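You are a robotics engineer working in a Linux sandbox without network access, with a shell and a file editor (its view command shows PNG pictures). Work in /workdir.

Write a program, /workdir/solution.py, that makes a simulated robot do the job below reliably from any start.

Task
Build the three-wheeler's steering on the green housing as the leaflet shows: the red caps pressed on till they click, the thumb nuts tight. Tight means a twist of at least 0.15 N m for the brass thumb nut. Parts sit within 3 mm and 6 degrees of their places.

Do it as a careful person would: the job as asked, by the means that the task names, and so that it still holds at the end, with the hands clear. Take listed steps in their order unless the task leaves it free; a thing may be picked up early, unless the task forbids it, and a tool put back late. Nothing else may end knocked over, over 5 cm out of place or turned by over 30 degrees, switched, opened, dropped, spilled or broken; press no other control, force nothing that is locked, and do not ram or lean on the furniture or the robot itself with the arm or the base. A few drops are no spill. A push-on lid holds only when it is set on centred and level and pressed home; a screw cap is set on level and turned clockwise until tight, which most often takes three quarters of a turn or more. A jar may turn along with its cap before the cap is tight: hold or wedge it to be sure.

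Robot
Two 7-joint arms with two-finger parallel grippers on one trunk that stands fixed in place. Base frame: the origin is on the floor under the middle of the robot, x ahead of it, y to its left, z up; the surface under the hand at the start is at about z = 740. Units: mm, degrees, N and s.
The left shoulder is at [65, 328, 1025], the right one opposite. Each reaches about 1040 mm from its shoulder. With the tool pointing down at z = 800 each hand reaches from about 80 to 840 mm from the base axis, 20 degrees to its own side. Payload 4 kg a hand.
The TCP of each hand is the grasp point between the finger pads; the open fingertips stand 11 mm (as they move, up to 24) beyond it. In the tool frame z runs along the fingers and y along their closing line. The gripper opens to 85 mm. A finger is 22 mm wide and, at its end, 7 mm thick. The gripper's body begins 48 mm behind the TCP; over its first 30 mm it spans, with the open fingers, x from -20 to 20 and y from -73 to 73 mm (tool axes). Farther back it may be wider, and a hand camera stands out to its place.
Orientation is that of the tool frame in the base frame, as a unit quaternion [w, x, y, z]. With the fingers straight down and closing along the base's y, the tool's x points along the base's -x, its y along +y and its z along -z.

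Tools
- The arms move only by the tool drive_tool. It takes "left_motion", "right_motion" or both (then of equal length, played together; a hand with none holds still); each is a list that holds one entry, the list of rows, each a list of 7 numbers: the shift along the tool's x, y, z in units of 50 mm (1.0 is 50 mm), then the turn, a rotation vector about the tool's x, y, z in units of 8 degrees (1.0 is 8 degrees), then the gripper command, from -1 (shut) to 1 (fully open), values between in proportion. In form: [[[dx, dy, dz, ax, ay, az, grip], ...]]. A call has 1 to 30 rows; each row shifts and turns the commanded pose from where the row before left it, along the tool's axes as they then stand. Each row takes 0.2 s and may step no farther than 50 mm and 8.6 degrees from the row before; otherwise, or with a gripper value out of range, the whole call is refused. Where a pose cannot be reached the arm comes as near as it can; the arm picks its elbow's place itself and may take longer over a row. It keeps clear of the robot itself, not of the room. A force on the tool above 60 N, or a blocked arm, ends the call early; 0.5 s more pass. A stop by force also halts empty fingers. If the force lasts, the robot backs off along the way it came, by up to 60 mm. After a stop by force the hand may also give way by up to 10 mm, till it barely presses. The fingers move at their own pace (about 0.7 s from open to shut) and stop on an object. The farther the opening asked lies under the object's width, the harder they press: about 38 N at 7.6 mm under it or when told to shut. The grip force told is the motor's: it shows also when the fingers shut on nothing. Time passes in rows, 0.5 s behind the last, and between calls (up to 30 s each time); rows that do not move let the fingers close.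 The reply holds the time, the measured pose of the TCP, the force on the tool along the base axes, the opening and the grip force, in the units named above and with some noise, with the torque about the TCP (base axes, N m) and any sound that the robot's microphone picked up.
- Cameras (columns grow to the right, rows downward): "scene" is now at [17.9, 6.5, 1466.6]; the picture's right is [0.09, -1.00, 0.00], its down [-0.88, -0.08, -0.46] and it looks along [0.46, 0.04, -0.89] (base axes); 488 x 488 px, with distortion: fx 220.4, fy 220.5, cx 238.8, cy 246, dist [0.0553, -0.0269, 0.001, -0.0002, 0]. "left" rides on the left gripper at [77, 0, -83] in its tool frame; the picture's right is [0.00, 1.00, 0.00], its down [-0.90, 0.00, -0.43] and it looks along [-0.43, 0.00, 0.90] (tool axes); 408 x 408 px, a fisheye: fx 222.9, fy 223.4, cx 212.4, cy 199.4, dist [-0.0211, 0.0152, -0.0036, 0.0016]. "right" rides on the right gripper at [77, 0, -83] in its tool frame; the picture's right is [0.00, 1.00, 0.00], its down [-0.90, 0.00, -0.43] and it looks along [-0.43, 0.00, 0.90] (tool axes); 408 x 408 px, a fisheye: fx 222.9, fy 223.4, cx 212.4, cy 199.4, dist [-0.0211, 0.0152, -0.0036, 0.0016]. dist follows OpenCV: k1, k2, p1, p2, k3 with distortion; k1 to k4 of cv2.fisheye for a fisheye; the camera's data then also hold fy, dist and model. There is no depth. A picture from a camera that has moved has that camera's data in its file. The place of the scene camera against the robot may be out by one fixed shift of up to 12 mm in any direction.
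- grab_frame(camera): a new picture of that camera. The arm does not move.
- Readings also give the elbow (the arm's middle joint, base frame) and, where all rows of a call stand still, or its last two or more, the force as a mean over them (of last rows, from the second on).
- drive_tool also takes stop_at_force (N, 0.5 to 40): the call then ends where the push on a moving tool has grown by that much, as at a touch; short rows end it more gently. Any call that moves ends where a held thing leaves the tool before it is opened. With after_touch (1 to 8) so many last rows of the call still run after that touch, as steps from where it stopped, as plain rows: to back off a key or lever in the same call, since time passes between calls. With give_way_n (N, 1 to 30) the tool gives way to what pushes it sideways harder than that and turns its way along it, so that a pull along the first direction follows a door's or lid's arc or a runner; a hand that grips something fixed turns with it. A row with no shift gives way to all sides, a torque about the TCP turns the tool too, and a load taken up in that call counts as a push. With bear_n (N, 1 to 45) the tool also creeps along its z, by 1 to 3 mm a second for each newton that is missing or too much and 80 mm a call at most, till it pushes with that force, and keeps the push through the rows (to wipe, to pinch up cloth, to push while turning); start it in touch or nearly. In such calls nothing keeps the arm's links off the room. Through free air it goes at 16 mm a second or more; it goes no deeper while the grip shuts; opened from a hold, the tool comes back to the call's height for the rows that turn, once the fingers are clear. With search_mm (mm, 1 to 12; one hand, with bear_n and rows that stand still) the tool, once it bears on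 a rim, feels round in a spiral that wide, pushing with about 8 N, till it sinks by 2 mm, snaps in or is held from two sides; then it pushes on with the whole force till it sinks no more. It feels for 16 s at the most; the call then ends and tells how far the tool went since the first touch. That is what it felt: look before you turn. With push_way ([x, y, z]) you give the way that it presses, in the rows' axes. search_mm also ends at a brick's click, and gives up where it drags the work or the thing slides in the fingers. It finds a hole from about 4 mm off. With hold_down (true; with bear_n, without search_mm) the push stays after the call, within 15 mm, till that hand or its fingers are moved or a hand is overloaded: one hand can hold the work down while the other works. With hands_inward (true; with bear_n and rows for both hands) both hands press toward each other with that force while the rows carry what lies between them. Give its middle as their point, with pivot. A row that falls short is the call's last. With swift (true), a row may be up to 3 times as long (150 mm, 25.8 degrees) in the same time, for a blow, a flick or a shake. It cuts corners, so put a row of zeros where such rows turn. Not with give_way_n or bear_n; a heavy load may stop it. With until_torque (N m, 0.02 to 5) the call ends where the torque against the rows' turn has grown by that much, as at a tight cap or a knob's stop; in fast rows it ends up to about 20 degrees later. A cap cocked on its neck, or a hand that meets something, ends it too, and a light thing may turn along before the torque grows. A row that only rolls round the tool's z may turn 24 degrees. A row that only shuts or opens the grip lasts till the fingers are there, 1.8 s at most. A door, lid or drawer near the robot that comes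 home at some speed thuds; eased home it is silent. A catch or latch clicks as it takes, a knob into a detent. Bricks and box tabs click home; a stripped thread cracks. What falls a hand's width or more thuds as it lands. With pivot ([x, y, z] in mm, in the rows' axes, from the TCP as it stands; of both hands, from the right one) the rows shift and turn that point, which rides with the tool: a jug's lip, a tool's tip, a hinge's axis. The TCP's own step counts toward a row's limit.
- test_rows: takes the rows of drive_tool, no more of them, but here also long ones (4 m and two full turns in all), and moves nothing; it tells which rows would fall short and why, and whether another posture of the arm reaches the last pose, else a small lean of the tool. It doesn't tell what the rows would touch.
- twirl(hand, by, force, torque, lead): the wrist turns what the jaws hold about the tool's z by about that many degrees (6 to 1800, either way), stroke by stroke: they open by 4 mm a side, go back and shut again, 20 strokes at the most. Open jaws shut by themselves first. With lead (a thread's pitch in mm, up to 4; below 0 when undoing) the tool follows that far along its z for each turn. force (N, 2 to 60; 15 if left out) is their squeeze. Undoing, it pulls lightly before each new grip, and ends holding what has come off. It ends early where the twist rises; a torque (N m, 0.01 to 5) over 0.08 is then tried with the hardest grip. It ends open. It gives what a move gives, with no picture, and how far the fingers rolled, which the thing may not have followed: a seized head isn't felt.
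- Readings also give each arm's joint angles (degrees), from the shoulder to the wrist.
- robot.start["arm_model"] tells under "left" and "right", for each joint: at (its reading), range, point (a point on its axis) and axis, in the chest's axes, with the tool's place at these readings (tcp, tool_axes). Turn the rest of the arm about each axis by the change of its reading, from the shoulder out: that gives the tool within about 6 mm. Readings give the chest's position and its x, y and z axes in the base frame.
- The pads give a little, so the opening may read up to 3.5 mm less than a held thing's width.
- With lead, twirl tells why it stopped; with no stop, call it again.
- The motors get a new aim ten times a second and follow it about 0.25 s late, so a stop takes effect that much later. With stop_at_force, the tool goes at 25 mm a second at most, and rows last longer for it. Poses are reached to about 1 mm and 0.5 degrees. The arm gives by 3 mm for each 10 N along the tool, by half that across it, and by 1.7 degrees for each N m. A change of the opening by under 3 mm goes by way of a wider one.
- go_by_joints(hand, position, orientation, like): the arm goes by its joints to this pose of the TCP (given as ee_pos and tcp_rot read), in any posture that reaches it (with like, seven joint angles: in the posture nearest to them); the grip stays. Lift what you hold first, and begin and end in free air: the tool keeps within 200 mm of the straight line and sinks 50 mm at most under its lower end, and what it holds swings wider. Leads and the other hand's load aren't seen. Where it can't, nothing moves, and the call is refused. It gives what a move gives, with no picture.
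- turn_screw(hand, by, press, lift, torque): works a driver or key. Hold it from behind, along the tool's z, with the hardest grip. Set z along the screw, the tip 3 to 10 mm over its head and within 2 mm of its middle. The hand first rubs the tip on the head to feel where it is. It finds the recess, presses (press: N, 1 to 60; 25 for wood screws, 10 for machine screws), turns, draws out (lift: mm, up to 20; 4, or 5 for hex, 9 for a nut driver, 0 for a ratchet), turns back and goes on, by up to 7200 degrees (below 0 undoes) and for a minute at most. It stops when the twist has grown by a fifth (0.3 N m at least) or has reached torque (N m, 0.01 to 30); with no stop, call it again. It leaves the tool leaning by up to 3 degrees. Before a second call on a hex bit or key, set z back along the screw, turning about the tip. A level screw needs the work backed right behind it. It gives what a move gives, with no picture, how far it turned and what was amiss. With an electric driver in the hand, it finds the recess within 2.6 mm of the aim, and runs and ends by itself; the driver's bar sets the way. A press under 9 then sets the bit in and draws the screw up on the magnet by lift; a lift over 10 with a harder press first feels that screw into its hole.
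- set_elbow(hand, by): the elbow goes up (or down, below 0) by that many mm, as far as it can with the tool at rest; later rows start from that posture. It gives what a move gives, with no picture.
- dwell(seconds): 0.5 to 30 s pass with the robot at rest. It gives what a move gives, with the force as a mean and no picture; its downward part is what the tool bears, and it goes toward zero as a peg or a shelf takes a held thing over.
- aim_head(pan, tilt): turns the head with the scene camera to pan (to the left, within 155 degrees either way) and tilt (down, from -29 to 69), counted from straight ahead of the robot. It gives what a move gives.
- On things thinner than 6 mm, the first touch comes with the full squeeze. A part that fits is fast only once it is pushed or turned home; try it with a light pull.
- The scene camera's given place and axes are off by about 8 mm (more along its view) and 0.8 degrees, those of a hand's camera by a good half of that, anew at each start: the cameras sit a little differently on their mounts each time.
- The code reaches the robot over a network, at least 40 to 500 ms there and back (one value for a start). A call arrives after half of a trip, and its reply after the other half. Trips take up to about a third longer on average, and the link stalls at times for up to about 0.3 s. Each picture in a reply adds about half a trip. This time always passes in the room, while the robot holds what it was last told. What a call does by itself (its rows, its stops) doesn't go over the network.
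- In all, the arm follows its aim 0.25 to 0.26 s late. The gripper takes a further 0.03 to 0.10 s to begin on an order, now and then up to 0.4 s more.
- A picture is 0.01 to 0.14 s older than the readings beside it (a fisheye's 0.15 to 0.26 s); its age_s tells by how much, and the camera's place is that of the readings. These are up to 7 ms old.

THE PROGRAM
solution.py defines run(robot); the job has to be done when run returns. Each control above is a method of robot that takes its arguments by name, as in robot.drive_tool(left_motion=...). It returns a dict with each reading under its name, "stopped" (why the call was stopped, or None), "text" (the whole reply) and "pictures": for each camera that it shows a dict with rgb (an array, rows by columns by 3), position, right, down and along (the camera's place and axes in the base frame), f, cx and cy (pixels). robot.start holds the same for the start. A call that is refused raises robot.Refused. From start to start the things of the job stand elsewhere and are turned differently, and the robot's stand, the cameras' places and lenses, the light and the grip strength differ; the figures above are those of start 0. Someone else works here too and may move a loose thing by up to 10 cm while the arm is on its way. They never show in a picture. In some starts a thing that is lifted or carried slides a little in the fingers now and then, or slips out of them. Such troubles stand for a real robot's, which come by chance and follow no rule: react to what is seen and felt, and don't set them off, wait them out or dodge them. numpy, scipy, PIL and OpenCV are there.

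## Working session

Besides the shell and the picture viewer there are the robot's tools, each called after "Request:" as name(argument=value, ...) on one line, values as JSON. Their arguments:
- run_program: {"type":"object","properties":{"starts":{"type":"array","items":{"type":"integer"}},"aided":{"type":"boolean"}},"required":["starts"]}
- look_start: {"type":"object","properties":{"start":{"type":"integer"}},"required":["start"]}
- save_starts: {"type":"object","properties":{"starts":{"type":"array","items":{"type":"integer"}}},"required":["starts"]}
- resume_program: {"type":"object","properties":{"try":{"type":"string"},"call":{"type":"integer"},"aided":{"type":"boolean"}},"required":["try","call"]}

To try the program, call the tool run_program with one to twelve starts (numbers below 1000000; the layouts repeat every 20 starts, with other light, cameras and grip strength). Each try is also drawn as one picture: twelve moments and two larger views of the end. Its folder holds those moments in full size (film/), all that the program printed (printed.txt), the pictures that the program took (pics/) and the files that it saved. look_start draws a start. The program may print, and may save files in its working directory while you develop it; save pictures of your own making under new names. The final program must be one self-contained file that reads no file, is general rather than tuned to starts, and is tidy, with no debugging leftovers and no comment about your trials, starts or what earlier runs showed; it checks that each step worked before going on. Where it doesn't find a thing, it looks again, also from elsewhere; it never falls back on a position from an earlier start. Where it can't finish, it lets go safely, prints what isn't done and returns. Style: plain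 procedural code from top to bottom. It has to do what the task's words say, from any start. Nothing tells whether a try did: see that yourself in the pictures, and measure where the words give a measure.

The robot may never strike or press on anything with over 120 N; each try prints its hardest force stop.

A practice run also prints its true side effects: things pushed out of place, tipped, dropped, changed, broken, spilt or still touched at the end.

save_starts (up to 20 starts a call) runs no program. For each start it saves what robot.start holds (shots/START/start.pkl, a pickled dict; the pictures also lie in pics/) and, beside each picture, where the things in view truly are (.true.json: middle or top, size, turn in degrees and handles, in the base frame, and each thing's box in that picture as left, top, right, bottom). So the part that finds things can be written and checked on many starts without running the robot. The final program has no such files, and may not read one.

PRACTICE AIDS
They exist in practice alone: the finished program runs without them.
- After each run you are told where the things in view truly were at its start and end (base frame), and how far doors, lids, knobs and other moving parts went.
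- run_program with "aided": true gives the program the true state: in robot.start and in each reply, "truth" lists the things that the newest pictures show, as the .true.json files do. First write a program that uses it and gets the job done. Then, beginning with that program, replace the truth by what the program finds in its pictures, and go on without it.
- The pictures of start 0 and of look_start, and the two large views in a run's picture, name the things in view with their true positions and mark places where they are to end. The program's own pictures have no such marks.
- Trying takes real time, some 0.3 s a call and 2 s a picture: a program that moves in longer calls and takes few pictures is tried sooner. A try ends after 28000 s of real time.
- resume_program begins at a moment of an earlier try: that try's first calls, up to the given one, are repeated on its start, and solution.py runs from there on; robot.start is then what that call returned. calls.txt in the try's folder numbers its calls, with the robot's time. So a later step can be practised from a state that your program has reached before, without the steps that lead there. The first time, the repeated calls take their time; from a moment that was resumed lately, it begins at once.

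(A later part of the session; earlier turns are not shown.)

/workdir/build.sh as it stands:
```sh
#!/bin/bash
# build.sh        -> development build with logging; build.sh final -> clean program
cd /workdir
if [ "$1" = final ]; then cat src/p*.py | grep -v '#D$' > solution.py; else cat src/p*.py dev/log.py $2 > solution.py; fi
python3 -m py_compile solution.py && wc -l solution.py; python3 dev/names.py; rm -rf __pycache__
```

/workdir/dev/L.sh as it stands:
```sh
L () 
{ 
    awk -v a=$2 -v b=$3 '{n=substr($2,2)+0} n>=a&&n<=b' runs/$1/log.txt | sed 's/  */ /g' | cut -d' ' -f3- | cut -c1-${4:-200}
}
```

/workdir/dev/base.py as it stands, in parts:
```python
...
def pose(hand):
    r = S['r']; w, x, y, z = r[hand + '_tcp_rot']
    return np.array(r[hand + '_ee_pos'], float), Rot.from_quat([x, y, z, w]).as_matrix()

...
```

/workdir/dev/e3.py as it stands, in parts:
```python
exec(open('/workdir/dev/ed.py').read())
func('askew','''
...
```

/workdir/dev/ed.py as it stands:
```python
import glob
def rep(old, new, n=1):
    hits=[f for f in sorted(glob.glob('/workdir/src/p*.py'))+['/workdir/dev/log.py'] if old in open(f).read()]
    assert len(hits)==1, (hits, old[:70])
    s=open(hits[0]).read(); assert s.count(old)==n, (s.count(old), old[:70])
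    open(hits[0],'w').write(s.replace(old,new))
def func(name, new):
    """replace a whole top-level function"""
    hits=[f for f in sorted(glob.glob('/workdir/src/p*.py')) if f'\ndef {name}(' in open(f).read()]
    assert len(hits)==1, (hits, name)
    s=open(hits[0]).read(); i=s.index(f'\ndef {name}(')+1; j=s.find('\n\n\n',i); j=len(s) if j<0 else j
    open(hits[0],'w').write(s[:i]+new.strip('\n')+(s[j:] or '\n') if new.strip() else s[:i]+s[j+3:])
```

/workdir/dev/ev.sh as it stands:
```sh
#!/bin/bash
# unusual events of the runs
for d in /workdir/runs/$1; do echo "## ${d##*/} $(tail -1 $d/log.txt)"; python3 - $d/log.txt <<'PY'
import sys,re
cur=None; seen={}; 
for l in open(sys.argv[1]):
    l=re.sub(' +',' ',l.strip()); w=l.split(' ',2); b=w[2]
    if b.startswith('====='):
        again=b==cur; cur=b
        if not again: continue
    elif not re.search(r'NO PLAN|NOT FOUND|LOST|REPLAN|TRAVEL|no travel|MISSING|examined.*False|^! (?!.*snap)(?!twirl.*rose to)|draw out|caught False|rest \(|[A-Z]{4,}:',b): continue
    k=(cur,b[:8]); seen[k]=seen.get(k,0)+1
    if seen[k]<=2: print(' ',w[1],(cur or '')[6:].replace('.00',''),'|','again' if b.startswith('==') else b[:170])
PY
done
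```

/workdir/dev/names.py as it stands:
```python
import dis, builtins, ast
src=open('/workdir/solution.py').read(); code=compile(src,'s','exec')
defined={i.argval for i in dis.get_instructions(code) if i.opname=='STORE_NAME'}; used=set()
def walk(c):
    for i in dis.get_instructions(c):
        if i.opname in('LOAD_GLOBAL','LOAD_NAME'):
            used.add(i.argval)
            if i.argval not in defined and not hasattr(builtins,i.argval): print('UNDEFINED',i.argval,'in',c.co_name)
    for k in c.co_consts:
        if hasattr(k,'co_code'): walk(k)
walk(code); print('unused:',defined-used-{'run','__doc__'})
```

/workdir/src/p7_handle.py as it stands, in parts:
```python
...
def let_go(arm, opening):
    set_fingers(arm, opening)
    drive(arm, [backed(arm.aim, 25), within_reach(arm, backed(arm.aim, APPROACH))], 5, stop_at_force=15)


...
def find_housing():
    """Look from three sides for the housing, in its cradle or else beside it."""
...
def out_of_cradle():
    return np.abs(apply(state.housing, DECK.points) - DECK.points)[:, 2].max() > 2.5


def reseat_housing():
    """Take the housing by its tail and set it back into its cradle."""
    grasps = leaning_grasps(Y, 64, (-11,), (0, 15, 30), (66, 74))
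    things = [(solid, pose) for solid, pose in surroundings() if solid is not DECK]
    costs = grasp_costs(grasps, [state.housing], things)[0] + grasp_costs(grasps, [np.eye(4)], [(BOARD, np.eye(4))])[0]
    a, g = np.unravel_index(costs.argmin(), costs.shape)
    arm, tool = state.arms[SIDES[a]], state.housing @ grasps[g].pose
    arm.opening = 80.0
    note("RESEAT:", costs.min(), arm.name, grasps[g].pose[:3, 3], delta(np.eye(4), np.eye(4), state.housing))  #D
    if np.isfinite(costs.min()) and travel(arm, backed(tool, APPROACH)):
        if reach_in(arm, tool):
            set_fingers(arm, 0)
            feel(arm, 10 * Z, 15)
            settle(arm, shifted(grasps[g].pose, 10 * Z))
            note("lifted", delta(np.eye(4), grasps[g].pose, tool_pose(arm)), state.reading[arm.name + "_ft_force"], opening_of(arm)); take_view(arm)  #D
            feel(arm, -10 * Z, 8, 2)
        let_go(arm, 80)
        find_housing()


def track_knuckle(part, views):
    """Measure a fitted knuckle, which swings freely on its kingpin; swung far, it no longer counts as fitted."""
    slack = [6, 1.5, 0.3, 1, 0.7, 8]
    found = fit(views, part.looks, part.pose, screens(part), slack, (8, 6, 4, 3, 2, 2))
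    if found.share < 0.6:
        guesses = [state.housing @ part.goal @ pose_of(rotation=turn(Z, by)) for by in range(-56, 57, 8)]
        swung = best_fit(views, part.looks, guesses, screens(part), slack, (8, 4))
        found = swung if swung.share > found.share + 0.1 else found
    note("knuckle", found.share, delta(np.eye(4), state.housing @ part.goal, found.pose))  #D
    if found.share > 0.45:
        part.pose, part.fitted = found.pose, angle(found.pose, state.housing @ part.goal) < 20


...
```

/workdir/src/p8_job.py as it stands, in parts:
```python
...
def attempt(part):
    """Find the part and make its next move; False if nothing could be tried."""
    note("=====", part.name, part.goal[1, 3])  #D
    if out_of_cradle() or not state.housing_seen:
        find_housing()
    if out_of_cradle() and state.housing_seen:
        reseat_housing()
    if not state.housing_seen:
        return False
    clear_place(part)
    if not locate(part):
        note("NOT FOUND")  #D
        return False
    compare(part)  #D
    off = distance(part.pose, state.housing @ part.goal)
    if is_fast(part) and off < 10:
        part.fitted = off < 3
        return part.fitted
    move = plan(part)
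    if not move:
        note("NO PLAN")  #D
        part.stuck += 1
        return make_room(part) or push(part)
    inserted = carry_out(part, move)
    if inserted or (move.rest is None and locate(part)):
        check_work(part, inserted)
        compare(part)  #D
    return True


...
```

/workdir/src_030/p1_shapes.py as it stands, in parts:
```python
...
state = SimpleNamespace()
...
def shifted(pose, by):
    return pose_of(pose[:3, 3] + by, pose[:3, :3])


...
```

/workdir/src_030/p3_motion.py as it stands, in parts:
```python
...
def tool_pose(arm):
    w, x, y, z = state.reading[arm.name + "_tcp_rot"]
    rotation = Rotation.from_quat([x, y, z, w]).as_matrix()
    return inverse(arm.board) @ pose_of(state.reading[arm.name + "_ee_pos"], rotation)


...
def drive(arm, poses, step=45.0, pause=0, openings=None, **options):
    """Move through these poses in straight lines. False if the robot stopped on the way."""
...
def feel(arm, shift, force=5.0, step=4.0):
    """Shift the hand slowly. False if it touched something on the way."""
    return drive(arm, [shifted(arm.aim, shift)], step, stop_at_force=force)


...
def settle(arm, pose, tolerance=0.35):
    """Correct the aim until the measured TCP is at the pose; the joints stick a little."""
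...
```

```bash
cd /workdir && source dev/L.sh; L 032_start148 0 999 150 | grep -v -E "^#[0-9]+ (examined|elbow|hold|pin|recheck|HOUSING)" | head -40; grep -E "#(35[4-9]|36[0-6]) " runs/031_start148/log.txt;  sed -n '352,370p' runs/031_start148/calls.txt
```

```text
#482 checkpoint 5
#482 ===== knuckle 68.00
#488 housing 0.03 -236.42 [ 1. -0.6 0. 0. 0. -0.9]
#488 housing 0.80 247.16 [63.7 47.6 4.4 3. 5.6 73. ]
#488 RESEAT: inf left [64.5 0. 10.1] [63.7 47.6 4.4 3. 5.6 73. ]
#500 ? knuckle [-4.6 91. 27.7] tilt 5 [-0.1 -0. 1. ]
#500 MOVE left 24 deep cost 0.03 stand 0 tool [-0.1 -0. -1. ] rest None
#510 gripped 24.00 24 [-0.4 1.5 0.8]
#510 SWING: 68.91 [ 0.2 -1.2 1.2 -7.3 -2.1 -68.5]
#512 swung [ 0.6 4.3 0.2 0.4 -1.2 -6.1] [-0.7, 1.5, 8.3]
#524 housing 0.71 201.89 [63.7 49.8 4.4 3.1 5.5 70.3]
#524 sits 0.59 130.51 [-0.2 -0.6 -0.5 0.3 -2.2 -4.7]
#524 ? knuckle [-22.8 79. 27.8] tilt 4 [-0. 0.1 1. ]
#524 checkpoint 6
#524 ===== knuckle -68.00
#532 housing 0.17 -144.04 [ 24.1 7.8 3.7 3.6 -3.7 -22.7]
#532 housing 0.80 247.80 [63.2 49.6 4.6 2.1 4.6 70.1]
#532 RESEAT: 8.26 left [66. 0. 7.] [63.2 49.6 4.6 2.1 4.6 70.1]
#545 lifted [10.1 33.6 14.6 0.2 1.4 21.8] [0.7, 0.6, -5.4] 63.90
#557 housing 0.09 -197.69 [ 0.9 -1.1 0. 0. 0. 1.3]
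#557 housing 0.79 240.32 [13.9 9.3 4.9 -0.7 -3.1 22.1]
#590 ? knuckle [ 59.3 -68. 22.8] tilt 2 [ 0. -0. 1.]
#590 MOVE left 24 deep cost 0.01 stand 0 tool [ 0. 0. -1.] rest None
#601 gripped 23.80 24 [-0.1 -0.5 -1.1]
#601 SWING: -41.90 [-0.1 -0.3 -0.1 -1.1 0.6 41.9]
#603 swung [-1.9 0.4 -0.5 1.8 0.3 0.4] [-2.8, 1.7, 8.0]
#611 housing 0.87 293.43 [13.5 9.9 4.9 -0.7 -3.1 21. ]
#611 sits 0.59 142.79 [-0.2 0.5 0.4 2.3 -0.2 1.3]
#611 ? knuckle [ 42.9 -77.7 22.2] tilt 4 [0.1 0. 1. ]
#611 checkpoint 7
#611 ===== rod 0.00
#619 housing 0.25 -96.73 [12.4 7.5 0. 0. 0. 17.3]
#619 housing 0.86 300.28 [13.6 10.2 5. -0.6 -3.1 21.1]
#619 RESEAT: 8.25 left [66. 0. 7.] [13.6 10.2 5. -0.6 -3.1 21.1]
#634 lifted [ 0.5 0.4 9.9 -0.2 0.3 -0. ] [0.4, -0.9, -1.9] 64.00
#646 housing 0.84 300.25 [ 0.2 0.8 4.4 -0.2 -3.3 0.1]
#652 ? rod [141.3 123.6 -20.8] tilt 13 [ 0. -0.2 1. ]
#652 MOVE left 28 plain cost 0.09 stand 0 tool [ 0.1 0.2 -1. ] rest None
#662 gripped 28.00 28 [-1. -0.1 0.1]
#666 housing 0.94 124.27 [-0.1 0.7 4.4 -0.2 -3.3 0.1]
  656.1 #366 lifted [-4.4 -2.6 17.7  0.1  0.5  0.3] [-1.2, -0.2, -5.3] 63.90
352 634.1 s grab_frame
353 639.8 s drive_tool
354 639.8 s grab_frame
355 642.7 s drive_tool
356 643.7 s drive_tool
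357 644.5 s drive_tool
358 645.2 s drive_tool
359 648.4 s drive_tool
360 649.1 s drive_tool
361 649.9 s drive_tool
362 650.6 s drive_tool
363 651.4 s drive_tool
364 652.1 s drive_tool
365 653.8 s drive_tool
366 655.0 s drive_tool
367 656.1 s drive_tool
368 656.1 s grab_frame
369 657.9 s drive_tool
370 659.7 s drive_tool
```

```bash
cd /workdir && python3 - <<'EOF'
exec(open('dev/ed.py').read())
rep('''            feel(arm, 10 * Z, 15)
            settle(arm, shifted(grasps[g].pose, 10 * Z))
''','''            above = shifted(grasps[g].pose, [-0.6, 0, 10])
            drive(arm, [shifted(arm.aim, 8 * Z), above], 3, stop_at_force=25)
            settle(arm, above)
''')
rep("            feel(arm, -10 * Z, 8, 2)\n        let_go(arm, 80)","            feel(arm, (grasps[g].pose[2, 3] - tool_pose(arm)[2, 3] - 1) * Z, 12, 2)\n        let_go(arm, 80)")
rep('''    if out_of_cradle() or not state.housing_seen:
        find_housing()
    if out_of_cradle() and state.housing_seen:
        reseat_housing()
    if not state.housing_seen:
        return False
''','''    if not secure_housing():
        return False
''')
rep('''def track_knuckle(''','''def secure_housing():
    """See to it that the housing lies in its cradle; False if it is not found."""
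    if out_of_cradle() or not state.housing_seen:
        find_housing()
    for _ in range(3):
        if out_of_cradle() and state.housing_seen:
            reseat_housing()
    return state.housing_seen


def track_knuckle(''')
EOF
./build.sh && rm -rf src_033 && cp -r src src_033
```

```text
2252 solution.py
unused: {'os', 'copy'}
```

Request:
run_program(starts=[148,151,152,153,154,155,156,157,158,159,160,168])

```text
start 148: the program ran to its end; ended at 1415 s after 626 calls; force stops 0; side effects: none; picture: runs/033_start148/film.png
truly, at the start (base frame, mm): white nylon bush middle [516.0, 281.0, 762.0], turned -90.0 degrees; pink wheel knuckle middle [646.0, 303.0, 782.0], turned -11.0 degrees; yellow return block middle [724.0, 446.0, 760.0], turned 115.0 degrees; white nylon bush middle [516.0, -109.0, 762.0], turned -90.0 degrees; pink wheel knuckle middle [768.0, -277.0, 776.0], turned 39.0 degrees; yellow return block middle [653.0, -28.0, 760.0], turned -16.0 degrees; silver track rod middle [727.0, 211.0, 770.0], turned 66.0 degrees; blue clamp plate middle [726.0, -19.0, 766.0], turned -90.0 degrees; orange reflector middle [497.0, 8.0, 766.0], turned -170.0 degrees; red push-on cap middle [516.0, 341.0, 766.0], turned 90.0 degrees; brass thumb nut middle [516.0, 401.0, 766.0], turned 90.0 degrees; red push-on cap middle [516.0, -169.0, 766.0], turned 90.0 degrees; brass thumb nut middle [516.0, -229.0, 766.0], turned 90.0 degrees; green steering housing middle [587.0, 86.0, 811.0], turned -90.0 degrees; steering board middle [616.0, 86.0, 776.0], turned -90.0 degrees
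truly, at the end (base frame, mm): pink wheel knuckle middle [582.0, 179.0, 807.0], turned -90.0 degrees; yellow return block middle [536.0, 104.0, 800.0], turned 90.0 degrees; pink wheel knuckle middle [583.0, -6.0, 807.0], turned -90.0 degrees; yellow return block middle [536.0, 68.0, 800.0], turned 91.0 degrees; silver track rod middle [536.0, 86.0, 813.0], turned 90.0 degrees; blue clamp plate middle [586.0, 87.0, 825.0], turned -90.0 degrees; orange reflector middle [508.0, 86.0, 806.0], turned -90.0 degrees; red push-on cap middle [535.0, 155.0, 821.0], turned 93.0 degrees; brass thumb nut middle [586.0, 118.0, 835.0], turned 66.0 degrees; red push-on cap middle [536.0, 17.0, 821.0], turned 162.0 degrees; brass thumb nut middle [586.0, 54.0, 835.0], turned 63.0 degrees; green steering housing middle [587.0, 86.0, 811.0], turned -90.0 degrees; red towel middle [425.0, -659.0, 759.0], its own corners [[329.0, -710.0, 758.0], [354.0, -578.0, 743.0], [364.0, -581.0, 758.0], [449.0, -730.0, 781.0]], 29% lying open; steering board middle [616.0, 86.0, 776.0], turned -90.0 degrees
The steering is built.

start 151: the program ran to its end; ended at 1676 s after 644 calls; force stops 0; side effects: none; picture: runs/033_start151/film.png
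truly, at the start (base frame, mm): white nylon bush middle [516.0, 231.0, 762.0], turned -90.0 degrees; pink wheel knuckle middle [763.0, 343.0, 781.0], turned -78.0 degrees; yellow return block middle [661.0, 308.0, 760.0], turned 162.0 degrees; white nylon bush middle [516.0, -159.0, 762.0], turned -90.0 degrees; pink wheel knuckle middle [376.0, -50.0, 770.0], turned 7.0 degrees; yellow return block middle [580.0, -343.0, 760.0], turned -177.0 degrees; silver track rod middle [650.0, 201.0, 769.0], turned -39.0 degrees; blue clamp plate middle [726.0, -69.0, 766.0], turned -90.0 degrees; orange reflector middle [517.0, -370.0, 743.0], turned 125.0 degrees; red push-on cap middle [516.0, 291.0, 766.0], turned 90.0 degrees; brass thumb nut middle [516.0, 351.0, 766.0], turned 90.0 degrees; red push-on cap middle [516.0, -219.0, 766.0], turned 90.0 degrees; brass thumb nut middle [516.0, -279.0, 766.0], turned 90.0 degrees; green steering housing middle [587.0, 36.0, 811.0], turned -90.0 degrees; steering board middle [616.0, 36.0, 776.0], turned -90.0 degrees
truly, at the end (base frame, mm): pink wheel knuckle middle [583.0, 129.0, 807.0], turned -90.0 degrees; yellow return block middle [536.0, 54.0, 800.0], turned 90.0 degrees; pink wheel knuckle middle [582.0, -56.0, 807.0], turned -90.0 degrees; yellow return block middle [536.0, 18.0, 800.0], turned -90.0 degrees; silver track rod middle [536.0, 36.0, 813.0], turned -90.0 degrees; blue clamp plate middle [586.0, 36.0, 825.0], turned -90.0 degrees; orange reflector middle [508.0, 36.0, 806.0], turned -90.0 degrees; red push-on cap middle [536.0, 105.0, 821.0], turned 101.0 degrees; brass thumb nut middle [586.0, 68.0, 835.0], turned 68.0 degrees; red push-on cap middle [536.0, -33.0, 821.0], turned 167.0 degrees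; brass thumb nut middle [586.0, 4.0, 835.0], turned 77.0 degrees; green steering housing middle [588.0, 36.0, 811.0], turned -90.0 degrees; red towel middle [425.0, -709.0, 759.0], its own corners [[329.0, -760.0, 758.0], [354.0, -628.0, 743.0], [364.0, -631.0, 758.0], [449.0, -780.0, 781.0]], 29% lying open
The steering is built.

start 152: the program ran to its end; ended at 1524 s after 645 calls; force stops 0; side effects: none; picture: runs/033_start152/film.png
truly, at the start (base frame, mm): white nylon bush middle [516.0, 181.0, 762.0], turned -90.0 degrees; pink wheel knuckle middle [616.0, 159.0, 782.0], turned -57.0 degrees; yellow return block middle [509.0, 357.0, 760.0], turned 4.0 degrees; white nylon bush middle [516.0, -209.0, 762.0], turned -90.0 degrees; pink wheel knuckle middle [881.0, -252.0, 770.0], turned -32.0 degrees; yellow return block middle [678.0, -94.0, 760.0], turned -179.0 degrees; silver track rod middle [689.0, 339.0, 769.0], turned -124.0 degrees; blue clamp plate middle [726.0, -119.0, 766.0], turned -90.0 degrees; orange reflector middle [611.0, -320.0, 766.0], turned 178.0 degrees; red push-on cap middle [516.0, 241.0, 766.0], turned 90.0 degrees; brass thumb nut middle [516.0, 301.0, 766.0], turned 90.0 degrees; red push-on cap middle [516.0, -269.0, 766.0], turned 90.0 degrees; brass thumb nut middle [516.0, -329.0, 766.0], turned 90.0 degrees; green steering housing middle [588.0, -14.0, 811.0], turned -90.0 degrees; steering board middle [616.0, -14.0, 776.0], turned -90.0 degrees
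truly, at the end (base frame, mm): pink wheel knuckle middle [581.0, 78.0, 807.0], turned -89.0 degrees; yellow return block middle [535.0, 3.0, 800.0], turned -89.0 degrees; pink wheel knuckle middle [584.0, -107.0, 807.0], turned -89.0 degrees; yellow return block middle [536.0, -33.0, 800.0], turned -89.0 degrees; silver track rod middle [536.0, -16.0, 813.0], turned -89.0 degrees; blue clamp plate middle [586.0, -14.0, 825.0], turned -90.0 degrees; orange reflector middle [508.0, -16.0, 806.0], turned 91.0 degrees; red push-on cap middle [535.0, 53.0, 821.0], turned 117.0 degrees; brass thumb nut middle [586.0, 17.0, 835.0], turned 51.0 degrees; red push-on cap middle [537.0, -84.0, 821.0], turned 174.0 degrees; brass thumb nut middle [586.0, -47.0, 835.0], turned 64.0 degrees
The steering is built.

start 153: the program ran to its end; ended at 1656 s after 662 calls; force stops 0; side effects: none; picture: runs/033_start153/film.png
truly, at the start (base frame, mm): white nylon bush middle [566.0, 281.0, 762.0], turned -90.0 degrees; pink wheel knuckle middle [749.0, 411.0, 801.0], turned -26.0 degrees; yellow return block middle [611.0, -22.0, 760.0], turned -83.0 degrees; white nylon bush middle [566.0, -109.0, 762.0], turned -90.0 degrees; pink wheel knuckle middle [669.0, -368.0, 772.0], turned -99.0 degrees; yellow return block middle [502.0, -35.0, 748.0], turned -120.0 degrees; silver track rod middle [604.0, 271.0, 769.0], turned 92.0 degrees; blue clamp plate middle [776.0, -19.0, 766.0], turned -90.0 degrees; orange reflector middle [473.0, -115.0, 754.0], turned -74.0 degrees; red push-on cap middle [566.0, 341.0, 766.0], turned 90.0 degrees; brass thumb nut middle [566.0, 401.0, 766.0], turned 90.0 degrees; red push-on cap middle [566.0, -169.0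, 766.0], turned 90.0 degrees; brass thumb nut middle [566.0, -229.0, 766.0], turned 90.0 degrees; green steering housing middle [638.0, 86.0, 811.0], turned -90.0 degrees
truly, at the end (base frame, mm): pink wheel knuckle middle [632.0, 179.0, 807.0], turned -90.0 degrees; yellow return block middle [586.0, 104.0, 800.0], turned 90.0 degrees; pink wheel knuckle middle [633.0, -6.0, 807.0], turned -89.0 degrees; yellow return block middle [586.0, 67.0, 800.0], turned -90.0 degrees; silver track rod middle [586.0, 86.0, 813.0], turned -90.0 degrees; blue clamp plate middle [636.0, 87.0, 825.0], turned -90.0 degrees; orange reflector middle [559.0, 86.0, 806.0], turned -90.0 degrees; red push-on cap middle [586.0, 155.0, 821.0], turned 98.0 degrees; brass thumb nut middle [636.0, 118.0, 835.0], turned 67.0 degrees; red push-on cap middle [586.0, 17.0, 821.0], turned 169.0 degrees; brass thumb nut middle [636.0, 54.0, 835.0], turned 75.0 degrees; red towel middle [475.0, -659.0, 759.0], its own corners [[379.0, -710.0, 758.0], [404.0, -578.0, 743.0], [414.0, -581.0, 758.0], [499.0, -731.0, 781.0]], 29% lying open; green steering housing middle [637.0, 86.0, 811.0], turned -90.0 degrees
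The steering is built.

start 154: the program ran to its end; ended at 1513 s after 602 calls; force stops 0; side effects: none; picture: runs/033_start154/film.png
truly, at the start (base frame, mm): white nylon bush middle [516.0, 181.0, 762.0], turned -90.0 degrees; pink wheel knuckle middle [744.0, 340.0, 777.0], turned -180.0 degrees; yellow return block middle [435.0, -84.0, 748.0], turned -8.0 degrees; white nylon bush middle [516.0, -209.0, 762.0], turned -90.0 degrees; pink wheel knuckle middle [649.0, -263.0, 793.0], turned 178.0 degrees; silver track rod middle [726.0, 91.0, 772.0], turned -90.0 degrees; blue clamp plate middle [726.0, -119.0, 766.0], turned -90.0 degrees; orange reflector middle [790.0, -317.0, 754.0], turned -2.0 degrees; red push-on cap middle [516.0, 241.0, 766.0], turned 90.0 degrees; brass thumb nut middle [516.0, 301.0, 766.0], turned 90.0 degrees; red push-on cap middle [516.0, -269.0, 766.0], turned 90.0 degrees; brass thumb nut middle [516.0, -329.0, 766.0], turned 90.0 degrees; green steering housing middle [588.0, -14.0, 811.0], turned -90.0 degrees
truly, at the end (base frame, mm): pink wheel knuckle middle [582.0, 79.0, 807.0], turned -90.0 degrees; yellow return block middle [536.0, 4.0, 800.0], turned -90.0 degrees; pink wheel knuckle middle [583.0, -106.0, 807.0], turned -89.0 degrees; yellow return block middle [536.0, -33.0, 800.0], turned 90.0 degrees; silver track rod middle [536.0, -14.0, 813.0], turned -90.0 degrees; blue clamp plate middle [586.0, -14.0, 825.0], turned -90.0 degrees; orange reflector middle [509.0, -14.0, 806.0], turned 90.0 degrees; red push-on cap middle [535.0, 55.0, 821.0], turned 114.0 degrees; brass thumb nut middle [586.0, 18.0, 835.0], turned 63.0 degrees; red push-on cap middle [536.0, -83.0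, 821.0], turned 171.0 degrees; brass thumb nut middle [586.0, -46.0, 835.0], turned 63.0 degrees
The steering is built.

start 155: the program ran to its end; ended at 1787 s after 745 calls; force stops 0; side effects: none; picture: runs/033_start155/film.png
truly, at the start (base frame, mm): white nylon bush middle [516.0, 231.0, 762.0], turned -90.0 degrees; pink wheel knuckle middle [746.0, 395.0, 777.0], turned -96.0 degrees; yellow return block middle [589.0, 369.0, 760.0], turned -141.0 degrees; white nylon bush middle [516.0, -159.0, 762.0], turned -90.0 degrees; pink wheel knuckle middle [702.0, -302.0, 782.0], turned 101.0 degrees; yellow return block middle [498.0, -375.0, 748.0], turned 9.0 degrees; silver track rod middle [726.0, 141.0, 772.0], turned -90.0 degrees; blue clamp plate middle [726.0, -69.0, 766.0], turned -90.0 degrees; orange reflector middle [759.0, -191.0, 766.0], turned -177.0 degrees; red push-on cap middle [516.0, 291.0, 766.0], turned 90.0 degrees; brass thumb nut middle [516.0, 351.0, 766.0], turned 90.0 degrees; red push-on cap middle [516.0, -219.0, 766.0], turned 90.0 degrees; brass thumb nut middle [516.0, -279.0, 766.0], turned 90.0 degrees; green steering housing middle [588.0, 36.0, 811.0], turned -90.0 degrees; steering board middle [616.0, 36.0, 776.0], turned -90.0 degrees
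truly, at the end (base frame, mm): pink wheel knuckle middle [583.0, 128.0, 807.0], turned -90.0 degrees; yellow return block middle [536.0, 55.0, 800.0], turned -90.0 degrees; pink wheel knuckle middle [582.0, -57.0, 807.0], turned -90.0 degrees; yellow return block middle [536.0, 18.0, 800.0], turned 90.0 degrees; silver track rod middle [536.0, 36.0, 813.0], turned -91.0 degrees; blue clamp plate middle [587.0, 35.0, 825.0], turned -91.0 degrees; orange reflector middle [508.0, 36.0, 806.0], turned -90.0 degrees; red push-on cap middle [537.0, 105.0, 821.0], turned 99.0 degrees; brass thumb nut middle [586.0, 68.0, 835.0], turned 30.0 degrees; red push-on cap middle [535.0, -33.0, 821.0], turned 174.0 degrees; brass thumb nut middle [586.0, 4.0, 835.0], turned 71.0 degrees; green steering housing middle [588.0, 36.0, 811.0], turned -91.0 degrees; red towel middle [425.0, -709.0, 759.0], its own corners [[329.0, -760.0, 758.0], [354.0, -628.0, 743.0], [364.0, -631.0, 758.0], [449.0, -781.0, 781.0]], 29% lying open
The steering is built.

start 156: the program ran to its end; ended at 1615 s after 681 calls; force stops 0; side effects: none; picture: runs/033_start156/film.png
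truly, at the start (base frame, mm): white nylon bush middle [516.0, 231.0, 762.0], turned -90.0 degrees; pink wheel knuckle middle [626.0, 383.0, 782.0], turned -161.0 degrees; yellow return block middle [442.0, 185.0, 748.0], turned 87.0 degrees; white nylon bush middle [516.0, -159.0, 762.0], turned -90.0 degrees; pink wheel knuckle middle [607.0, -187.0, 782.0], turned -95.0 degrees; yellow return block middle [652.0, -26.0, 760.0], turned -165.0 degrees; silver track rod middle [672.0, 192.0, 770.0], turned -16.0 degrees; blue clamp plate middle [726.0, -69.0, 766.0], turned -90.0 degrees; orange reflector middle [442.0, 10.0, 743.0], turned 44.0 degrees; red push-on cap middle [516.0, 291.0, 766.0], turned 90.0 degrees; brass thumb nut middle [516.0, 351.0, 766.0], turned 90.0 degrees; red push-on cap middle [516.0, -219.0, 766.0], turned 90.0 degrees; brass thumb nut middle [516.0, -279.0, 766.0], turned 90.0 degrees; green steering housing middle [587.0, 36.0, 811.0], turned -90.0 degrees; steering board middle [616.0, 36.0, 776.0], turned -90.0 degrees
truly, at the end (base frame, mm): pink wheel knuckle middle [582.0, 129.0, 807.0], turned -90.0 degrees; yellow return block middle [535.0, 55.0, 800.0], turned 90.0 degrees; pink wheel knuckle middle [582.0, -56.0, 807.0], turned -90.0 degrees; yellow return block middle [536.0, 18.0, 800.0], turned -90.0 degrees; silver track rod middle [536.0, 37.0, 813.0], turned -90.0 degrees; blue clamp plate middle [586.0, 36.0, 825.0], turned -90.0 degrees; orange reflector middle [508.0, 36.0, 806.0], turned 89.0 degrees; red push-on cap middle [536.0, 105.0, 821.0], turned 109.0 degrees; brass thumb nut middle [586.0, 69.0, 835.0], turned 51.0 degrees; red push-on cap middle [536.0, -32.0, 821.0], turned 164.0 degrees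; brass thumb nut middle [586.0, 5.0, 835.0], turned 65.0 degrees; green steering housing middle [587.0, 37.0, 811.0], turned -90.0 degrees; red towel middle [425.0, -709.0, 759.0], its own corners [[329.0, -760.0, 758.0], [354.0, -628.0, 743.0], [364.0, -631.0, 758.0], [449.0, -780.0, 781.0]], 29% lying open
The steering is built.

start 157: the program ran to its end; ended at 1499 s after 587 calls; force stops 0; side effects: none; picture: runs/033_start157/film.png
truly, at the start (base frame, mm): white nylon bush middle [566.0, 281.0, 762.0], turned -90.0 degrees; pink wheel knuckle middle [665.0, 295.0, 782.0], turned 83.0 degrees; yellow return block middle [498.0, 29.0, 748.0], turned -91.0 degrees; white nylon bush middle [566.0, -109.0, 762.0], turned -90.0 degrees; pink wheel knuckle middle [685.0, -103.0, 782.0], turned -118.0 degrees; yellow return block middle [544.0, -313.0, 748.0], turned 160.0 degrees; silver track rod middle [786.0, 168.0, 772.0], turned -76.0 degrees; blue clamp plate middle [776.0, -19.0, 766.0], turned -90.0 degrees; orange reflector middle [832.0, -197.0, 754.0], turned 75.0 degrees; red push-on cap middle [566.0, 341.0, 766.0], turned 90.0 degrees; brass thumb nut middle [566.0, 401.0, 766.0], turned 90.0 degrees; red push-on cap middle [566.0, -169.0, 766.0], turned 90.0 degrees; brass thumb nut middle [566.0, -229.0, 766.0], turned 90.0 degrees; green steering housing middle [638.0, 86.0, 811.0], turned -90.0 degrees; steering board middle [666.0, 86.0, 776.0], turned -90.0 degrees
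truly, at the end (base frame, mm): pink wheel knuckle middle [631.0, 178.0, 807.0], turned -89.0 degrees; yellow return block middle [586.0, 103.0, 800.0], turned -89.0 degrees; pink wheel knuckle middle [634.0, -7.0, 807.0], turned -88.0 degrees; yellow return block middle [587.0, 67.0, 800.0], turned 91.0 degrees; silver track rod middle [586.0, 85.0, 813.0], turned -89.0 degrees; blue clamp plate middle [636.0, 86.0, 825.0], turned -90.0 degrees; orange reflector middle [558.0, 84.0, 806.0], turned 91.0 degrees; red push-on cap middle [585.0, 153.0, 821.0], turned 106.0 degrees; brass thumb nut middle [636.0, 118.0, 835.0], turned 70.0 degrees; red push-on cap middle [587.0, 16.0, 821.0], turned 168.0 degrees; brass thumb nut middle [636.0, 54.0, 835.0], turned 56.0 degrees; red towel middle [475.0, -659.0, 759.0], its own corners [[379.0, -710.0, 758.0], [404.0, -578.0, 743.0], [414.0, -581.0, 758.0], [499.0, -731.0, 781.0]], 29% lying open; green steering housing middle [638.0, 86.0, 811.0], turned -89.0 degrees
The steering is built.

start 158: the program ran to its end; ended at 1557 s after 643 calls; force stops 0; side effects: none; picture: runs/033_start158/film.png
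truly, at the start (base frame, mm): white nylon bush middle [516.0, 181.0, 762.0], turned -90.0 degrees; pink wheel knuckle middle [785.0, 396.0, 773.0], turned 84.0 degrees; yellow return block middle [488.0, -102.0, 760.0], turned -176.0 degrees; white nylon bush middle [516.0, -209.0, 762.0], turned -90.0 degrees; pink wheel knuckle middle [614.0, -285.0, 782.0], turned 175.0 degrees; yellow return block middle [662.0, -200.0, 760.0], turned 167.0 degrees; silver track rod middle [724.0, 61.0, 772.0], turned 91.0 degrees; blue clamp plate middle [726.0, -119.0, 766.0], turned -90.0 degrees; orange reflector middle [549.0, -131.0, 766.0], turned 127.0 degrees; red push-on cap middle [516.0, 241.0, 766.0], turned 90.0 degrees; brass thumb nut middle [516.0, 301.0, 766.0], turned 90.0 degrees; red push-on cap middle [516.0, -269.0, 766.0], turned 90.0 degrees; brass thumb nut middle [516.0, -329.0, 766.0], turned 90.0 degrees; green steering housing middle [588.0, -14.0, 811.0], turned -90.0 degrees; steering board middle [616.0, -14.0, 776.0], turned -90.0 degrees
truly, at the end (base frame, mm): pink wheel knuckle middle [583.0, 79.0, 807.0], turned -91.0 degrees; yellow return block middle [536.0, 6.0, 800.0], turned 90.0 degrees; pink wheel knuckle middle [582.0, -106.0, 807.0], turned -90.0 degrees; yellow return block middle [536.0, -30.0, 800.0], turned -91.0 degrees; silver track rod middle [536.0, -12.0, 813.0], turned 90.0 degrees; blue clamp plate middle [585.0, -13.0, 825.0], turned -91.0 degrees; orange reflector middle [508.0, -12.0, 806.0], turned 89.0 degrees; red push-on cap middle [537.0, 56.0, 821.0], turned 111.0 degrees; brass thumb nut middle [586.0, 19.0, 835.0], turned 58.0 degrees; red push-on cap middle [535.0, -81.0, 821.0], turned 162.0 degrees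; brass thumb nut middle [586.0, -45.0, 835.0], turned 58.0 degrees
The steering is built.

start 159: the program ran to its end; ended at 2059 s after 812 calls; force stops 0; side effects: none; picture: runs/033_start159/film.png
truly, at the start (base frame, mm): white nylon bush middle [516.0, 231.0, 762.0], turned -90.0 degrees; pink wheel knuckle middle [664.0, 485.0, 770.0], turned -41.0 degrees; yellow return block middle [484.0, 186.0, 760.0], turned -88.0 degrees; white nylon bush middle [516.0, -159.0, 762.0], turned -90.0 degrees; pink wheel knuckle middle [803.0, -341.0, 772.0], turned 109.0 degrees; yellow return block middle [527.0, -366.0, 748.0], turned -124.0 degrees; silver track rod middle [726.0, 141.0, 772.0], turned -90.0 degrees; blue clamp plate middle [726.0, -69.0, 766.0], turned -90.0 degrees; orange reflector middle [417.0, -243.0, 754.0], turned 70.0 degrees; red push-on cap middle [516.0, 291.0, 766.0], turned 90.0 degrees; brass thumb nut middle [516.0, 351.0, 766.0], turned 90.0 degrees; red push-on cap middle [516.0, -219.0, 766.0], turned 90.0 degrees; brass thumb nut middle [516.0, -279.0, 766.0], turned 90.0 degrees; green steering housing middle [588.0, 36.0, 811.0], turned -90.0 degrees; steering board middle [616.0, 36.0, 776.0], turned -90.0 degrees
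truly, at the end (base frame, mm): pink wheel knuckle middle [582.0, 129.0, 807.0], turned -90.0 degrees; yellow return block middle [536.0, 54.0, 800.0], turned -89.0 degrees; pink wheel knuckle middle [583.0, -56.0, 807.0], turned -89.0 degrees; yellow return block middle [536.0, 17.0, 800.0], turned -90.0 degrees; silver track rod middle [536.0, 36.0, 813.0], turned -90.0 degrees; blue clamp plate middle [586.0, 36.0, 825.0], turned -90.0 degrees; orange reflector middle [508.0, 36.0, 806.0], turned 90.0 degrees; red push-on cap middle [535.0, 104.0, 821.0], turned 104.0 degrees; brass thumb nut middle [586.0, 68.0, 835.0], turned -172.0 degrees; red push-on cap middle [537.0, -33.0, 821.0], turned 169.0 degrees; brass thumb nut middle [586.0, 4.0, 835.0], turned 66.0 degrees; green steering housing middle [587.0, 36.0, 811.0], turned -89.0 degrees; red towel middle [425.0, -709.0, 759.0], its own corners [[329.0, -760.0, 758.0], [354.0, -628.0, 743.0], [364.0, -631.0, 758.0], [449.0, -781.0, 781.0]], 29% lying open
The steering is built.

start 160: the program ran to its end; ended at 1851 s after 794 calls; force stops 0; side effects: none; picture: runs/033_start160/film.png
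truly, at the start (base frame, mm): white nylon bush middle [566.0, 331.0, 762.0], turned -90.0 degrees; pink wheel knuckle middle [792.0, 595.0, 770.0], turned -103.0 degrees; yellow return block middle [847.0, 374.0, 748.0], turned -150.0 degrees; white nylon bush middle [566.0, -59.0, 762.0], turned -90.0 degrees; pink wheel knuckle middle [496.0, -316.0, 772.0], turned 120.0 degrees; yellow return block middle [709.0, 6.0, 760.0], turned 58.0 degrees; silver track rod middle [683.0, 276.0, 769.0], turned -13.0 degrees; blue clamp plate middle [776.0, 31.0, 766.0], turned -90.0 degrees; orange reflector middle [725.0, 72.0, 766.0], turned -179.0 degrees; red push-on cap middle [566.0, 391.0, 766.0], turned 90.0 degrees; brass thumb nut middle [566.0, 451.0, 766.0], turned 90.0 degrees; red push-on cap middle [566.0, -119.0, 766.0], turned 90.0 degrees; brass thumb nut middle [566.0, -179.0, 766.0], turned 90.0 degrees; green steering housing middle [637.0, 136.0, 811.0], turned -90.0 degrees; steering board middle [666.0, 136.0, 776.0], turned -90.0 degrees
truly, at the end (base frame, mm): pink wheel knuckle middle [632.0, 229.0, 807.0], turned -90.0 degrees; yellow return block middle [586.0, 154.0, 800.0], turned -89.0 degrees; pink wheel knuckle middle [633.0, 44.0, 807.0], turned -89.0 degrees; yellow return block middle [586.0, 118.0, 800.0], turned 90.0 degrees; silver track rod middle [586.0, 136.0, 813.0], turned 91.0 degrees; blue clamp plate middle [636.0, 136.0, 825.0], turned -89.0 degrees; orange reflector middle [559.0, 135.0, 806.0], turned 90.0 degrees; red push-on cap middle [585.0, 205.0, 821.0], turned 87.0 degrees; brass thumb nut middle [636.0, 168.0, 835.0], turned 72.0 degrees; red push-on cap middle [586.0, 67.0, 821.0], turned 149.0 degrees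; brass thumb nut middle [636.0, 104.0, 835.0], turned 58.0 degrees; red towel middle [475.0, -609.0, 759.0], its own corners [[379.0, -660.0, 758.0], [404.0, -528.0, 743.0], [414.0, -531.0, 758.0], [499.0, -680.0, 781.0]], 29% lying open; green steering housing middle [637.0, 136.0, 811.0], turned -90.0 degrees
The steering is built.

start 168: the program ran to its end; ended at 1420 s after 590 calls; force stops 0; side effects: none; picture: runs/033_start168/film.png
truly, at the start (base frame, mm): white nylon bush middle [516.0, 281.0, 762.0], turned -90.0 degrees; pink wheel knuckle middle [646.0, 302.0, 782.0], turned -11.0 degrees; yellow return block middle [724.0, 446.0, 760.0], turned 115.0 degrees; white nylon bush middle [516.0, -109.0, 762.0], turned -90.0 degrees; pink wheel knuckle middle [768.0, -277.0, 776.0], turned 39.0 degrees; yellow return block middle [653.0, -28.0, 760.0], turned -16.0 degrees; silver track rod middle [727.0, 211.0, 770.0], turned 66.0 degrees; blue clamp plate middle [726.0, -19.0, 766.0], turned -90.0 degrees; orange reflector middle [497.0, 8.0, 766.0], turned -170.0 degrees; red push-on cap middle [516.0, 341.0, 766.0], turned 90.0 degrees; brass thumb nut middle [516.0, 401.0, 766.0], turned 90.0 degrees; red push-on cap middle [516.0, -169.0, 766.0], turned 90.0 degrees; brass thumb nut middle [516.0, -229.0, 766.0], turned 90.0 degrees; green steering housing middle [588.0, 86.0, 811.0], turned -90.0 degrees; steering board middle [616.0, 86.0, 776.0], turned -90.0 degrees; teal t-shirt middle [726.0, -438.0, 775.0], its own corners (two of the hem, then the upper outer ends) [[731.0, -357.0, 742.0], [749.0, -433.0, 741.0], [628.0, -454.0, 741.0], [799.0, -377.0, 743.0]], the middle of its top edge [674.0, -530.0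, 742.0], 17% lying open
truly, at the end (base frame, mm): pink wheel knuckle middle [582.0, 178.0, 807.0], turned -90.0 degrees; yellow return block middle [536.0, 104.0, 800.0], turned 91.0 degrees; pink wheel knuckle middle [584.0, -7.0, 807.0], turned -89.0 degrees; yellow return block middle [537.0, 67.0, 800.0], turned 91.0 degrees; silver track rod middle [536.0, 85.0, 813.0], turned 91.0 degrees; blue clamp plate middle [586.0, 86.0, 825.0], turned -89.0 degrees; orange reflector middle [508.0, 85.0, 806.0], turned -89.0 degrees; red push-on cap middle [535.0, 154.0, 821.0], turned 107.0 degrees; brass thumb nut middle [586.0, 118.0, 835.0], turned 67.0 degrees; red push-on cap middle [537.0, 16.0, 821.0], turned 169.0 degrees; brass thumb nut middle [586.0, 54.0, 835.0], turned 74.0 degrees; green steering housing middle [588.0, 86.0, 811.0], turned -89.0 degrees; red towel middle [425.0, -659.0, 759.0], its own corners [[329.0, -710.0, 758.0], [354.0, -578.0, 743.0], [364.0, -581.0, 758.0], [449.0, -731.0, 781.0]], 29% lying open; steering board middle [616.0, 86.0, 776.0], turned -90.0 degrees
The steering is built.
```

```bash
cd /workdir; dev/ev.sh '033*' | grep -v -E "again$|rest \(|draw out|REPLAN False" | cut -c1-170; source dev/L.sh; grep -n -E "twirl|===== nut" runs/033_start159/log.txt | sed 's/  */ /g' | cut -c1-200
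```

```text
## 033_start148  1415.0 #626 END cpu 44.01
## 033_start151  1675.5 #644 END cpu 45.96
## 033_start152  1524.4 #645 END cpu 52.79
## 033_start153  1656.3 #662 END cpu 53.64
  #266 knuckle 68 | CLEAR: rod
## 033_start154  1512.6 #602 END cpu 43.40
## 033_start155  1787.1 #745 END cpu 63.70
  #253 knuckle 68 | ! drive_tool [] stopped in row 8 (left hand): the held thing left the tool; the commanded pose is now the [-0.2, -1.4, 0.4] [0.1, 0.5, 0.9]
  #253 knuckle 68 | TRAVEL FAILED [ -2.5 114.6 103.7] [ 0. -0. -1.] 245.94 21.04 [-11.4 56.4 11.5 42.3 10.5 80.4 -0.9] [-19. 39.9 -0. 77.3 0.1 62.1 -19.8]
  #253 knuckle 68 | LOST
## 033_start156  1615.0 #681 END cpu 58.06
  #67 reflector 0 | REPLAN True (16.18 False)
## 033_start157  1499.1 #587 END cpu 47.23
## 033_start158  1556.8 #643 END cpu 45.89
## 033_start159  2058.5 #812 END cpu 63.24
  #135 block -18 | ! drive_tool ['heard: thud'] stopped in row 21 (right hand): the held thing left the tool; the commanded pose is now th [-0.4, 0.1, -0.4] [-0.9, 2.4, 1
  #135 block -18 | TRAVEL FAILED [-50.7 -27.9 53.9] [-0. -0. -1.] 105.05 7.57 [ 11.2 45.1 28.9 74.1 -22. 66.6 -40.8] [ 35.4 47.5 0. 72. -0. 60.5 -54.6]
  #135 block -18 | LOST
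  #365 knuckle 68 | SLID: [ 0.2 0.5 -6.6 0.4 0.4 -0.1]
  #623 nut 32 | ! drive_tool ['heard: thud'] stopped in row 17 (left hand): the held thing left the tool; the commanded pose is now the [-0.5, -2.2, 0.0] [0.0, -1.5, -0.2
  #623 nut 32 | TRAVEL FAILED [-0.4 32.9 86.2] [-0. -0. -1.] 99.00 1.10 [-12.6 39.5 -10. 73.5 6.8 67.9 -24. ] [-26.4 46. -0. 68.5 -0.2 65.8 -26.2]
  #623 nut 32 | LOST
## 033_start160  1851.3 #794 END cpu 62.56
  #460 knuckle -68 | DOUBT: knuckle True
## 033_start168  1420.3 #590 END cpu 41.84
262: 1281.0 #603 ===== nut 32.00
282: 1387.2 #653 ===== nut 32.00
293: 1452.8 #681 ===== nut 32.00
303: 1506.5 #704 ===== nut 32.00
317: 1622.2 #738 twirled [ 0.1 0.1 23. ] 800.00
318: 1696.5 #742 twirled [ 0.3 -0.3 20.1] 900.00
319: 1701.5 #747 ! twirl [] the twist at the wrist rose to the torque asked for [0.2, -0.4, 0.3] [-0.1, -0.3, -0.7]
320: 1754.8 #747 twirled [ 0.5 -0.9 22.6] 503.00
326: 1781.2 #758 ===== nut -32.00
337: 1898.2 #791 twirled [ 0.4 0.6 21.1] 860.00
338: 1975.8 #797 twirled [-0.5 -0.1 20.5] 900.00
339: 1980.4 #802 ! twirl [] the twist at the wrist rose to the torque asked for [-0.4, 0.1, 0.1] [-0.4, -0.8, 0.4]
340: 2032.3 #802 twirled [-0.2 0.3 22.7] 445.00
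```

```bash
cd /workdir && sed -n 1,149p src/p5_find.py; ./build.sh final; awk 'length>125' solution.py | wc -l; awk 'length>135' solution.py | wc -l; grep -n -E "note\(|mark\(|compare\(|checkpoint|#D|print\(" solution.py
```

```text
# ---------------------------------------------------------------- finding the parts

def screens(*but):
    """What can hide a part from a camera."""
    return [(solid, pose) for solid, pose in surroundings(*but)
            if not any(solid is other for other in (TABLE, WALLS, *state.cloth))]


def table_mask(view):
    """The pixels that show the table, not the hand, the leaflet or the room around."""
    if "table" not in view.maps:
        size = view.rgb.shape[0]
        grid = np.stack(np.meshgrid(*[np.arange(4, size, 8)] * 2), -1)
        ways = rays(view, grid.reshape(-1, 2))
        points = at_height(view, ways, TABLE_Z)
        seen = (ways[:, 2] < -0.35) & (np.abs(points[:, :2]) < [392, 592]).all(1)
        seen[seen] = in_sight(view, (points + 25 * ways)[seen], [(LEAFLET, pose_of(-4 * X))])
        view.maps["table"] = cv2.resize(seen.reshape(grid.shape[:2]).astype(np.float32), (size, size)) > 0.6
    return view.maps["table"]


def sightings(part, views):
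    """Where the views agree on a patch of this part's colour and size, the surest places first."""
    colour, solid = part.looks[0]
    least, middle, most = np.sort(np.ptp(solid.points, axis=0))
    others = [(other.solid, other.pose) for other in state.parts if other is not part and other.pose is not None]
    others += [(FITTINGS, state.housing)] if colour == "silver" else []
    lines = []
    for view in views:
        for ray, spread in patches(view, colour, table_mask(view)):
            for floor in (0, BOARD_Z, TABLE_Z):
                place = at_height(view, ray, floor + 0.45 * middle)
                if ground(place) > floor - 1:
                    break
            away = np.linalg.norm(place - view.eye)
            area = spread * away ** 2
            if 0.5 * least * middle < area < 2 * middle * most and not hidden(view.eye, (place + 8 * ray)[None], others)[0]:
                lines.append((place, np.eye(3) - np.outer(ray, ray), min(area, least * most) / away))
    if not lines:
        return []
    points, across, weights = map(np.array, zip(*lines))
    near, places = 6 + 0.1 * most, []
    while weights.max() > 0 and len(places) < 8:
        tries = []
        for point in points[weights > 0]:
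            place = point
            for scale in (2, 1, 1):
                misses = np.linalg.norm(np.einsum("nij,nj->ni", across, points - place), axis=1)
                votes = weights / (1 + (misses / near / scale) ** 6)
                pulls = across * (votes / votes.sum())[:, None, None]
                place = np.linalg.solve(pulls.sum(0) + 0.003 * np.eye(3), np.einsum("nij,nj->i", pulls, points) + 0.003 * point)
            tries.append((votes.sum(), place, misses < max(near, misses[weights > 0].min() + 1)))
        _, place, used = max(tries, key=lambda one: one[0])
        places.append(np.array([*place[:2], max(place[2], ground(place) + least / 2)]))
        weights = weights * ~used
    return places


def fill(view, looks, pose, things=None):
    """How much of the outline's inside has the right colour, leaving out what these things hide."""
    colour, solid = looks[0]
    inner = apply(pose, np.vstack([middle + share * (lump[::len(lump) // 24 + 1] - middle)
                                   for lump, middle in zip(solid.lumps, solid.middles) for share in (0.6, 0.85)]))
    shares = sample(colour_map(view, colour, False), project(view, inner)[None])[0]
    shown = np.maximum(in_sight(view, inner, things), shares) if things else 1
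    return shares.mean() / max(np.mean(shown), 0.3)


def centred(part, rotation, place):
    return pose_of(place - rotation @ part.looks[0][1].middles[0], rotation)


def on_holder(place):
    return BOARD_Z + 1 < ground(place) < BOARD_Z + 9


def may_lean(part, pose):
    """Whether a part that lies flat in this pose has anything beside it to lean on, or rocks as the rod does."""
    beside = clearance(part.solid, shifted(pose, 6 * Z), surroundings(part)) < 3.5
    return part.name == "rod" or (beside and not on_holder(pose[:3, 3])) or lowest(part, pose) > ground(pose[:3, 3]) + 2


def borne(part, found):
    """The fit, marked down if it would have the part sink into the ground or hang in the air."""
    sunk = -clearance(part.solid, found.pose, [(TABLE, np.eye(4)), (BOARD, np.eye(4)), (DECK, state.housing)])
    found.share -= 0.15 * ramp(max(sunk, clearance(part.solid, found.pose, surroundings(part))), 1.5, 3.5)
    return found


def along_line(part, views, place):
    """Poses of a long part, rolled every way about the line near this place that best has its colour in all views."""
    colour, solid = part.looks[0]
    length, corner = np.ptp(solid.points), place - [120, 120, 90]
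    grid = corner + 3 * np.moveaxis(np.indices((81, 81, 61)), 0, -1)
    votes = np.mean([sample(colour_map(view, colour), project(view, grid.reshape(-1, 61, 3))) for view in views], axis=0)
    votes = votes.reshape(grid.shape[:3]) ** 3
    if np.sum(votes > 0.5) < 20:
        return []
    ends = np.random.default_rng(0).choice(grid[votes > 0.5], (2, 60000))
    ends = ends[:, np.argsort(np.abs(np.linalg.norm(ends[0] - ends[1], axis=1) - 0.85 * length))[:4000]]
    middles, ways = ends.mean(0), unit(ends[0] - ends[1] + 1e-6)
    lines = middles[:, None] + ways[:, None] * np.linspace(-0.5, 0.5, 41)[:, None] * length
    best = map_coordinates(votes, (lines - corner).T / 3, order=1).sum(0).argmax()
    return [centred(part, up_turn(ways[best]).T @ turn(X, 90) @ turn(Y, roll), middles[best]) for roll in range(0, 360, 30)]


def identify_plain(part, views, place, things):
    """Try every way a part can lie flat; let it lean only if that fits clearly better."""
    flats = []
    for up in part.rests[:1 if on_holder(place) else None]:
        guesses = []
        for yaw in range(0, 360, 15):
            guess = pose_of(rotation=turn(Z, yaw) @ up_turn(up))
            if all(np.sum(guess * (other @ part.turns), axis=(1, 2)).max() < 3.97 for other in guesses):
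                guesses.append(guess)
        guesses = sorted((shifted(guess, place) for guess in guesses),
                         key=lambda pose: -sum(fill(view, part.looks, pose) for view in views))
        flats += [fit(views[:3], part.looks, guess, things, LYING, (10, 6, 3)) for guess in guesses[:2]]
    goal = state.housing @ part.goal
    if np.hypot(*(place - goal[:3, 3])[:2]) < 20:
        flats += [fit(views[:3], part.looks, shifted(goal, z * Z), things, LYING, (6, 3)) for z in (0, 5, 10)]
    best = [one.pose for one in sorted(flats, key=by_evidence)[-4:]]
    flat = max((borne(part, fit(views, part.looks, pose, things, LYING, (4, 2))) for pose in best),
               key=lambda one: one.share + 0.05 * (one.pose[2, 2] > 0.9 and part.name != "rod"))
    if is_large(part):
        fits = [fit(views[:3], part.looks, guess, things, FREE, (8, 6, 3)) for guess in along_line(part, views, place)]
        best += [one.pose for one in sorted(fits, key=by_evidence)[-3:]]
    leaning = max((borne(part, fit(views, part.looks, pose, things, FREE, (8, 6, 4, 3, 2, 2))) for pose in best),
                  key=by_evidence)
    margin = 0.2 if part.name == "plate" else 0.08
    return leaning if leaning.share > flat.share + margin and may_lean(part, flat.pose) else flat


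def rolled(part, pose, degrees):
    """A knuckle's pose turned about its wheel's axle, or the rod's about its length."""
    return pose @ turned_about(np.eye(4), part.looks[0][1].middles[0], turn(Y, degrees))


def body_match(part, views, pose, things):
    """How many more of the visible spots on a knuckle's body are black than are not."""
    spots = apply(pose, [[x, 0, 10.3] for x in range(-52, 0, 6)] + [[0, 0, z] for z in (4, 12, 20)])
    things = things + [(part.looks[0][1], pose)]
    return sum((sample(colour_map(view, "black"), project(view, spots)[None])[0] - 0.6) @ in_sight(view, spots, things)
               for view in views)


def identify_knuckle(part, views, place, things):
    """Fit the wheel first, then find on which side of it the body sits and how it is turned."""
    guesses = [centred(part, turn(Z, yaw) @ turn(X, lean), place)
2137 solution.py
unused: set()
12
0
2100:            print("A step had to be broken off:", trouble)
2132:            print("The green housing was not found.")
2135:        print("The robot refused a move:", refusal)
2137:    print("Not fitted: " + ", ".join(missing) if missing else "The steering is built.")
```

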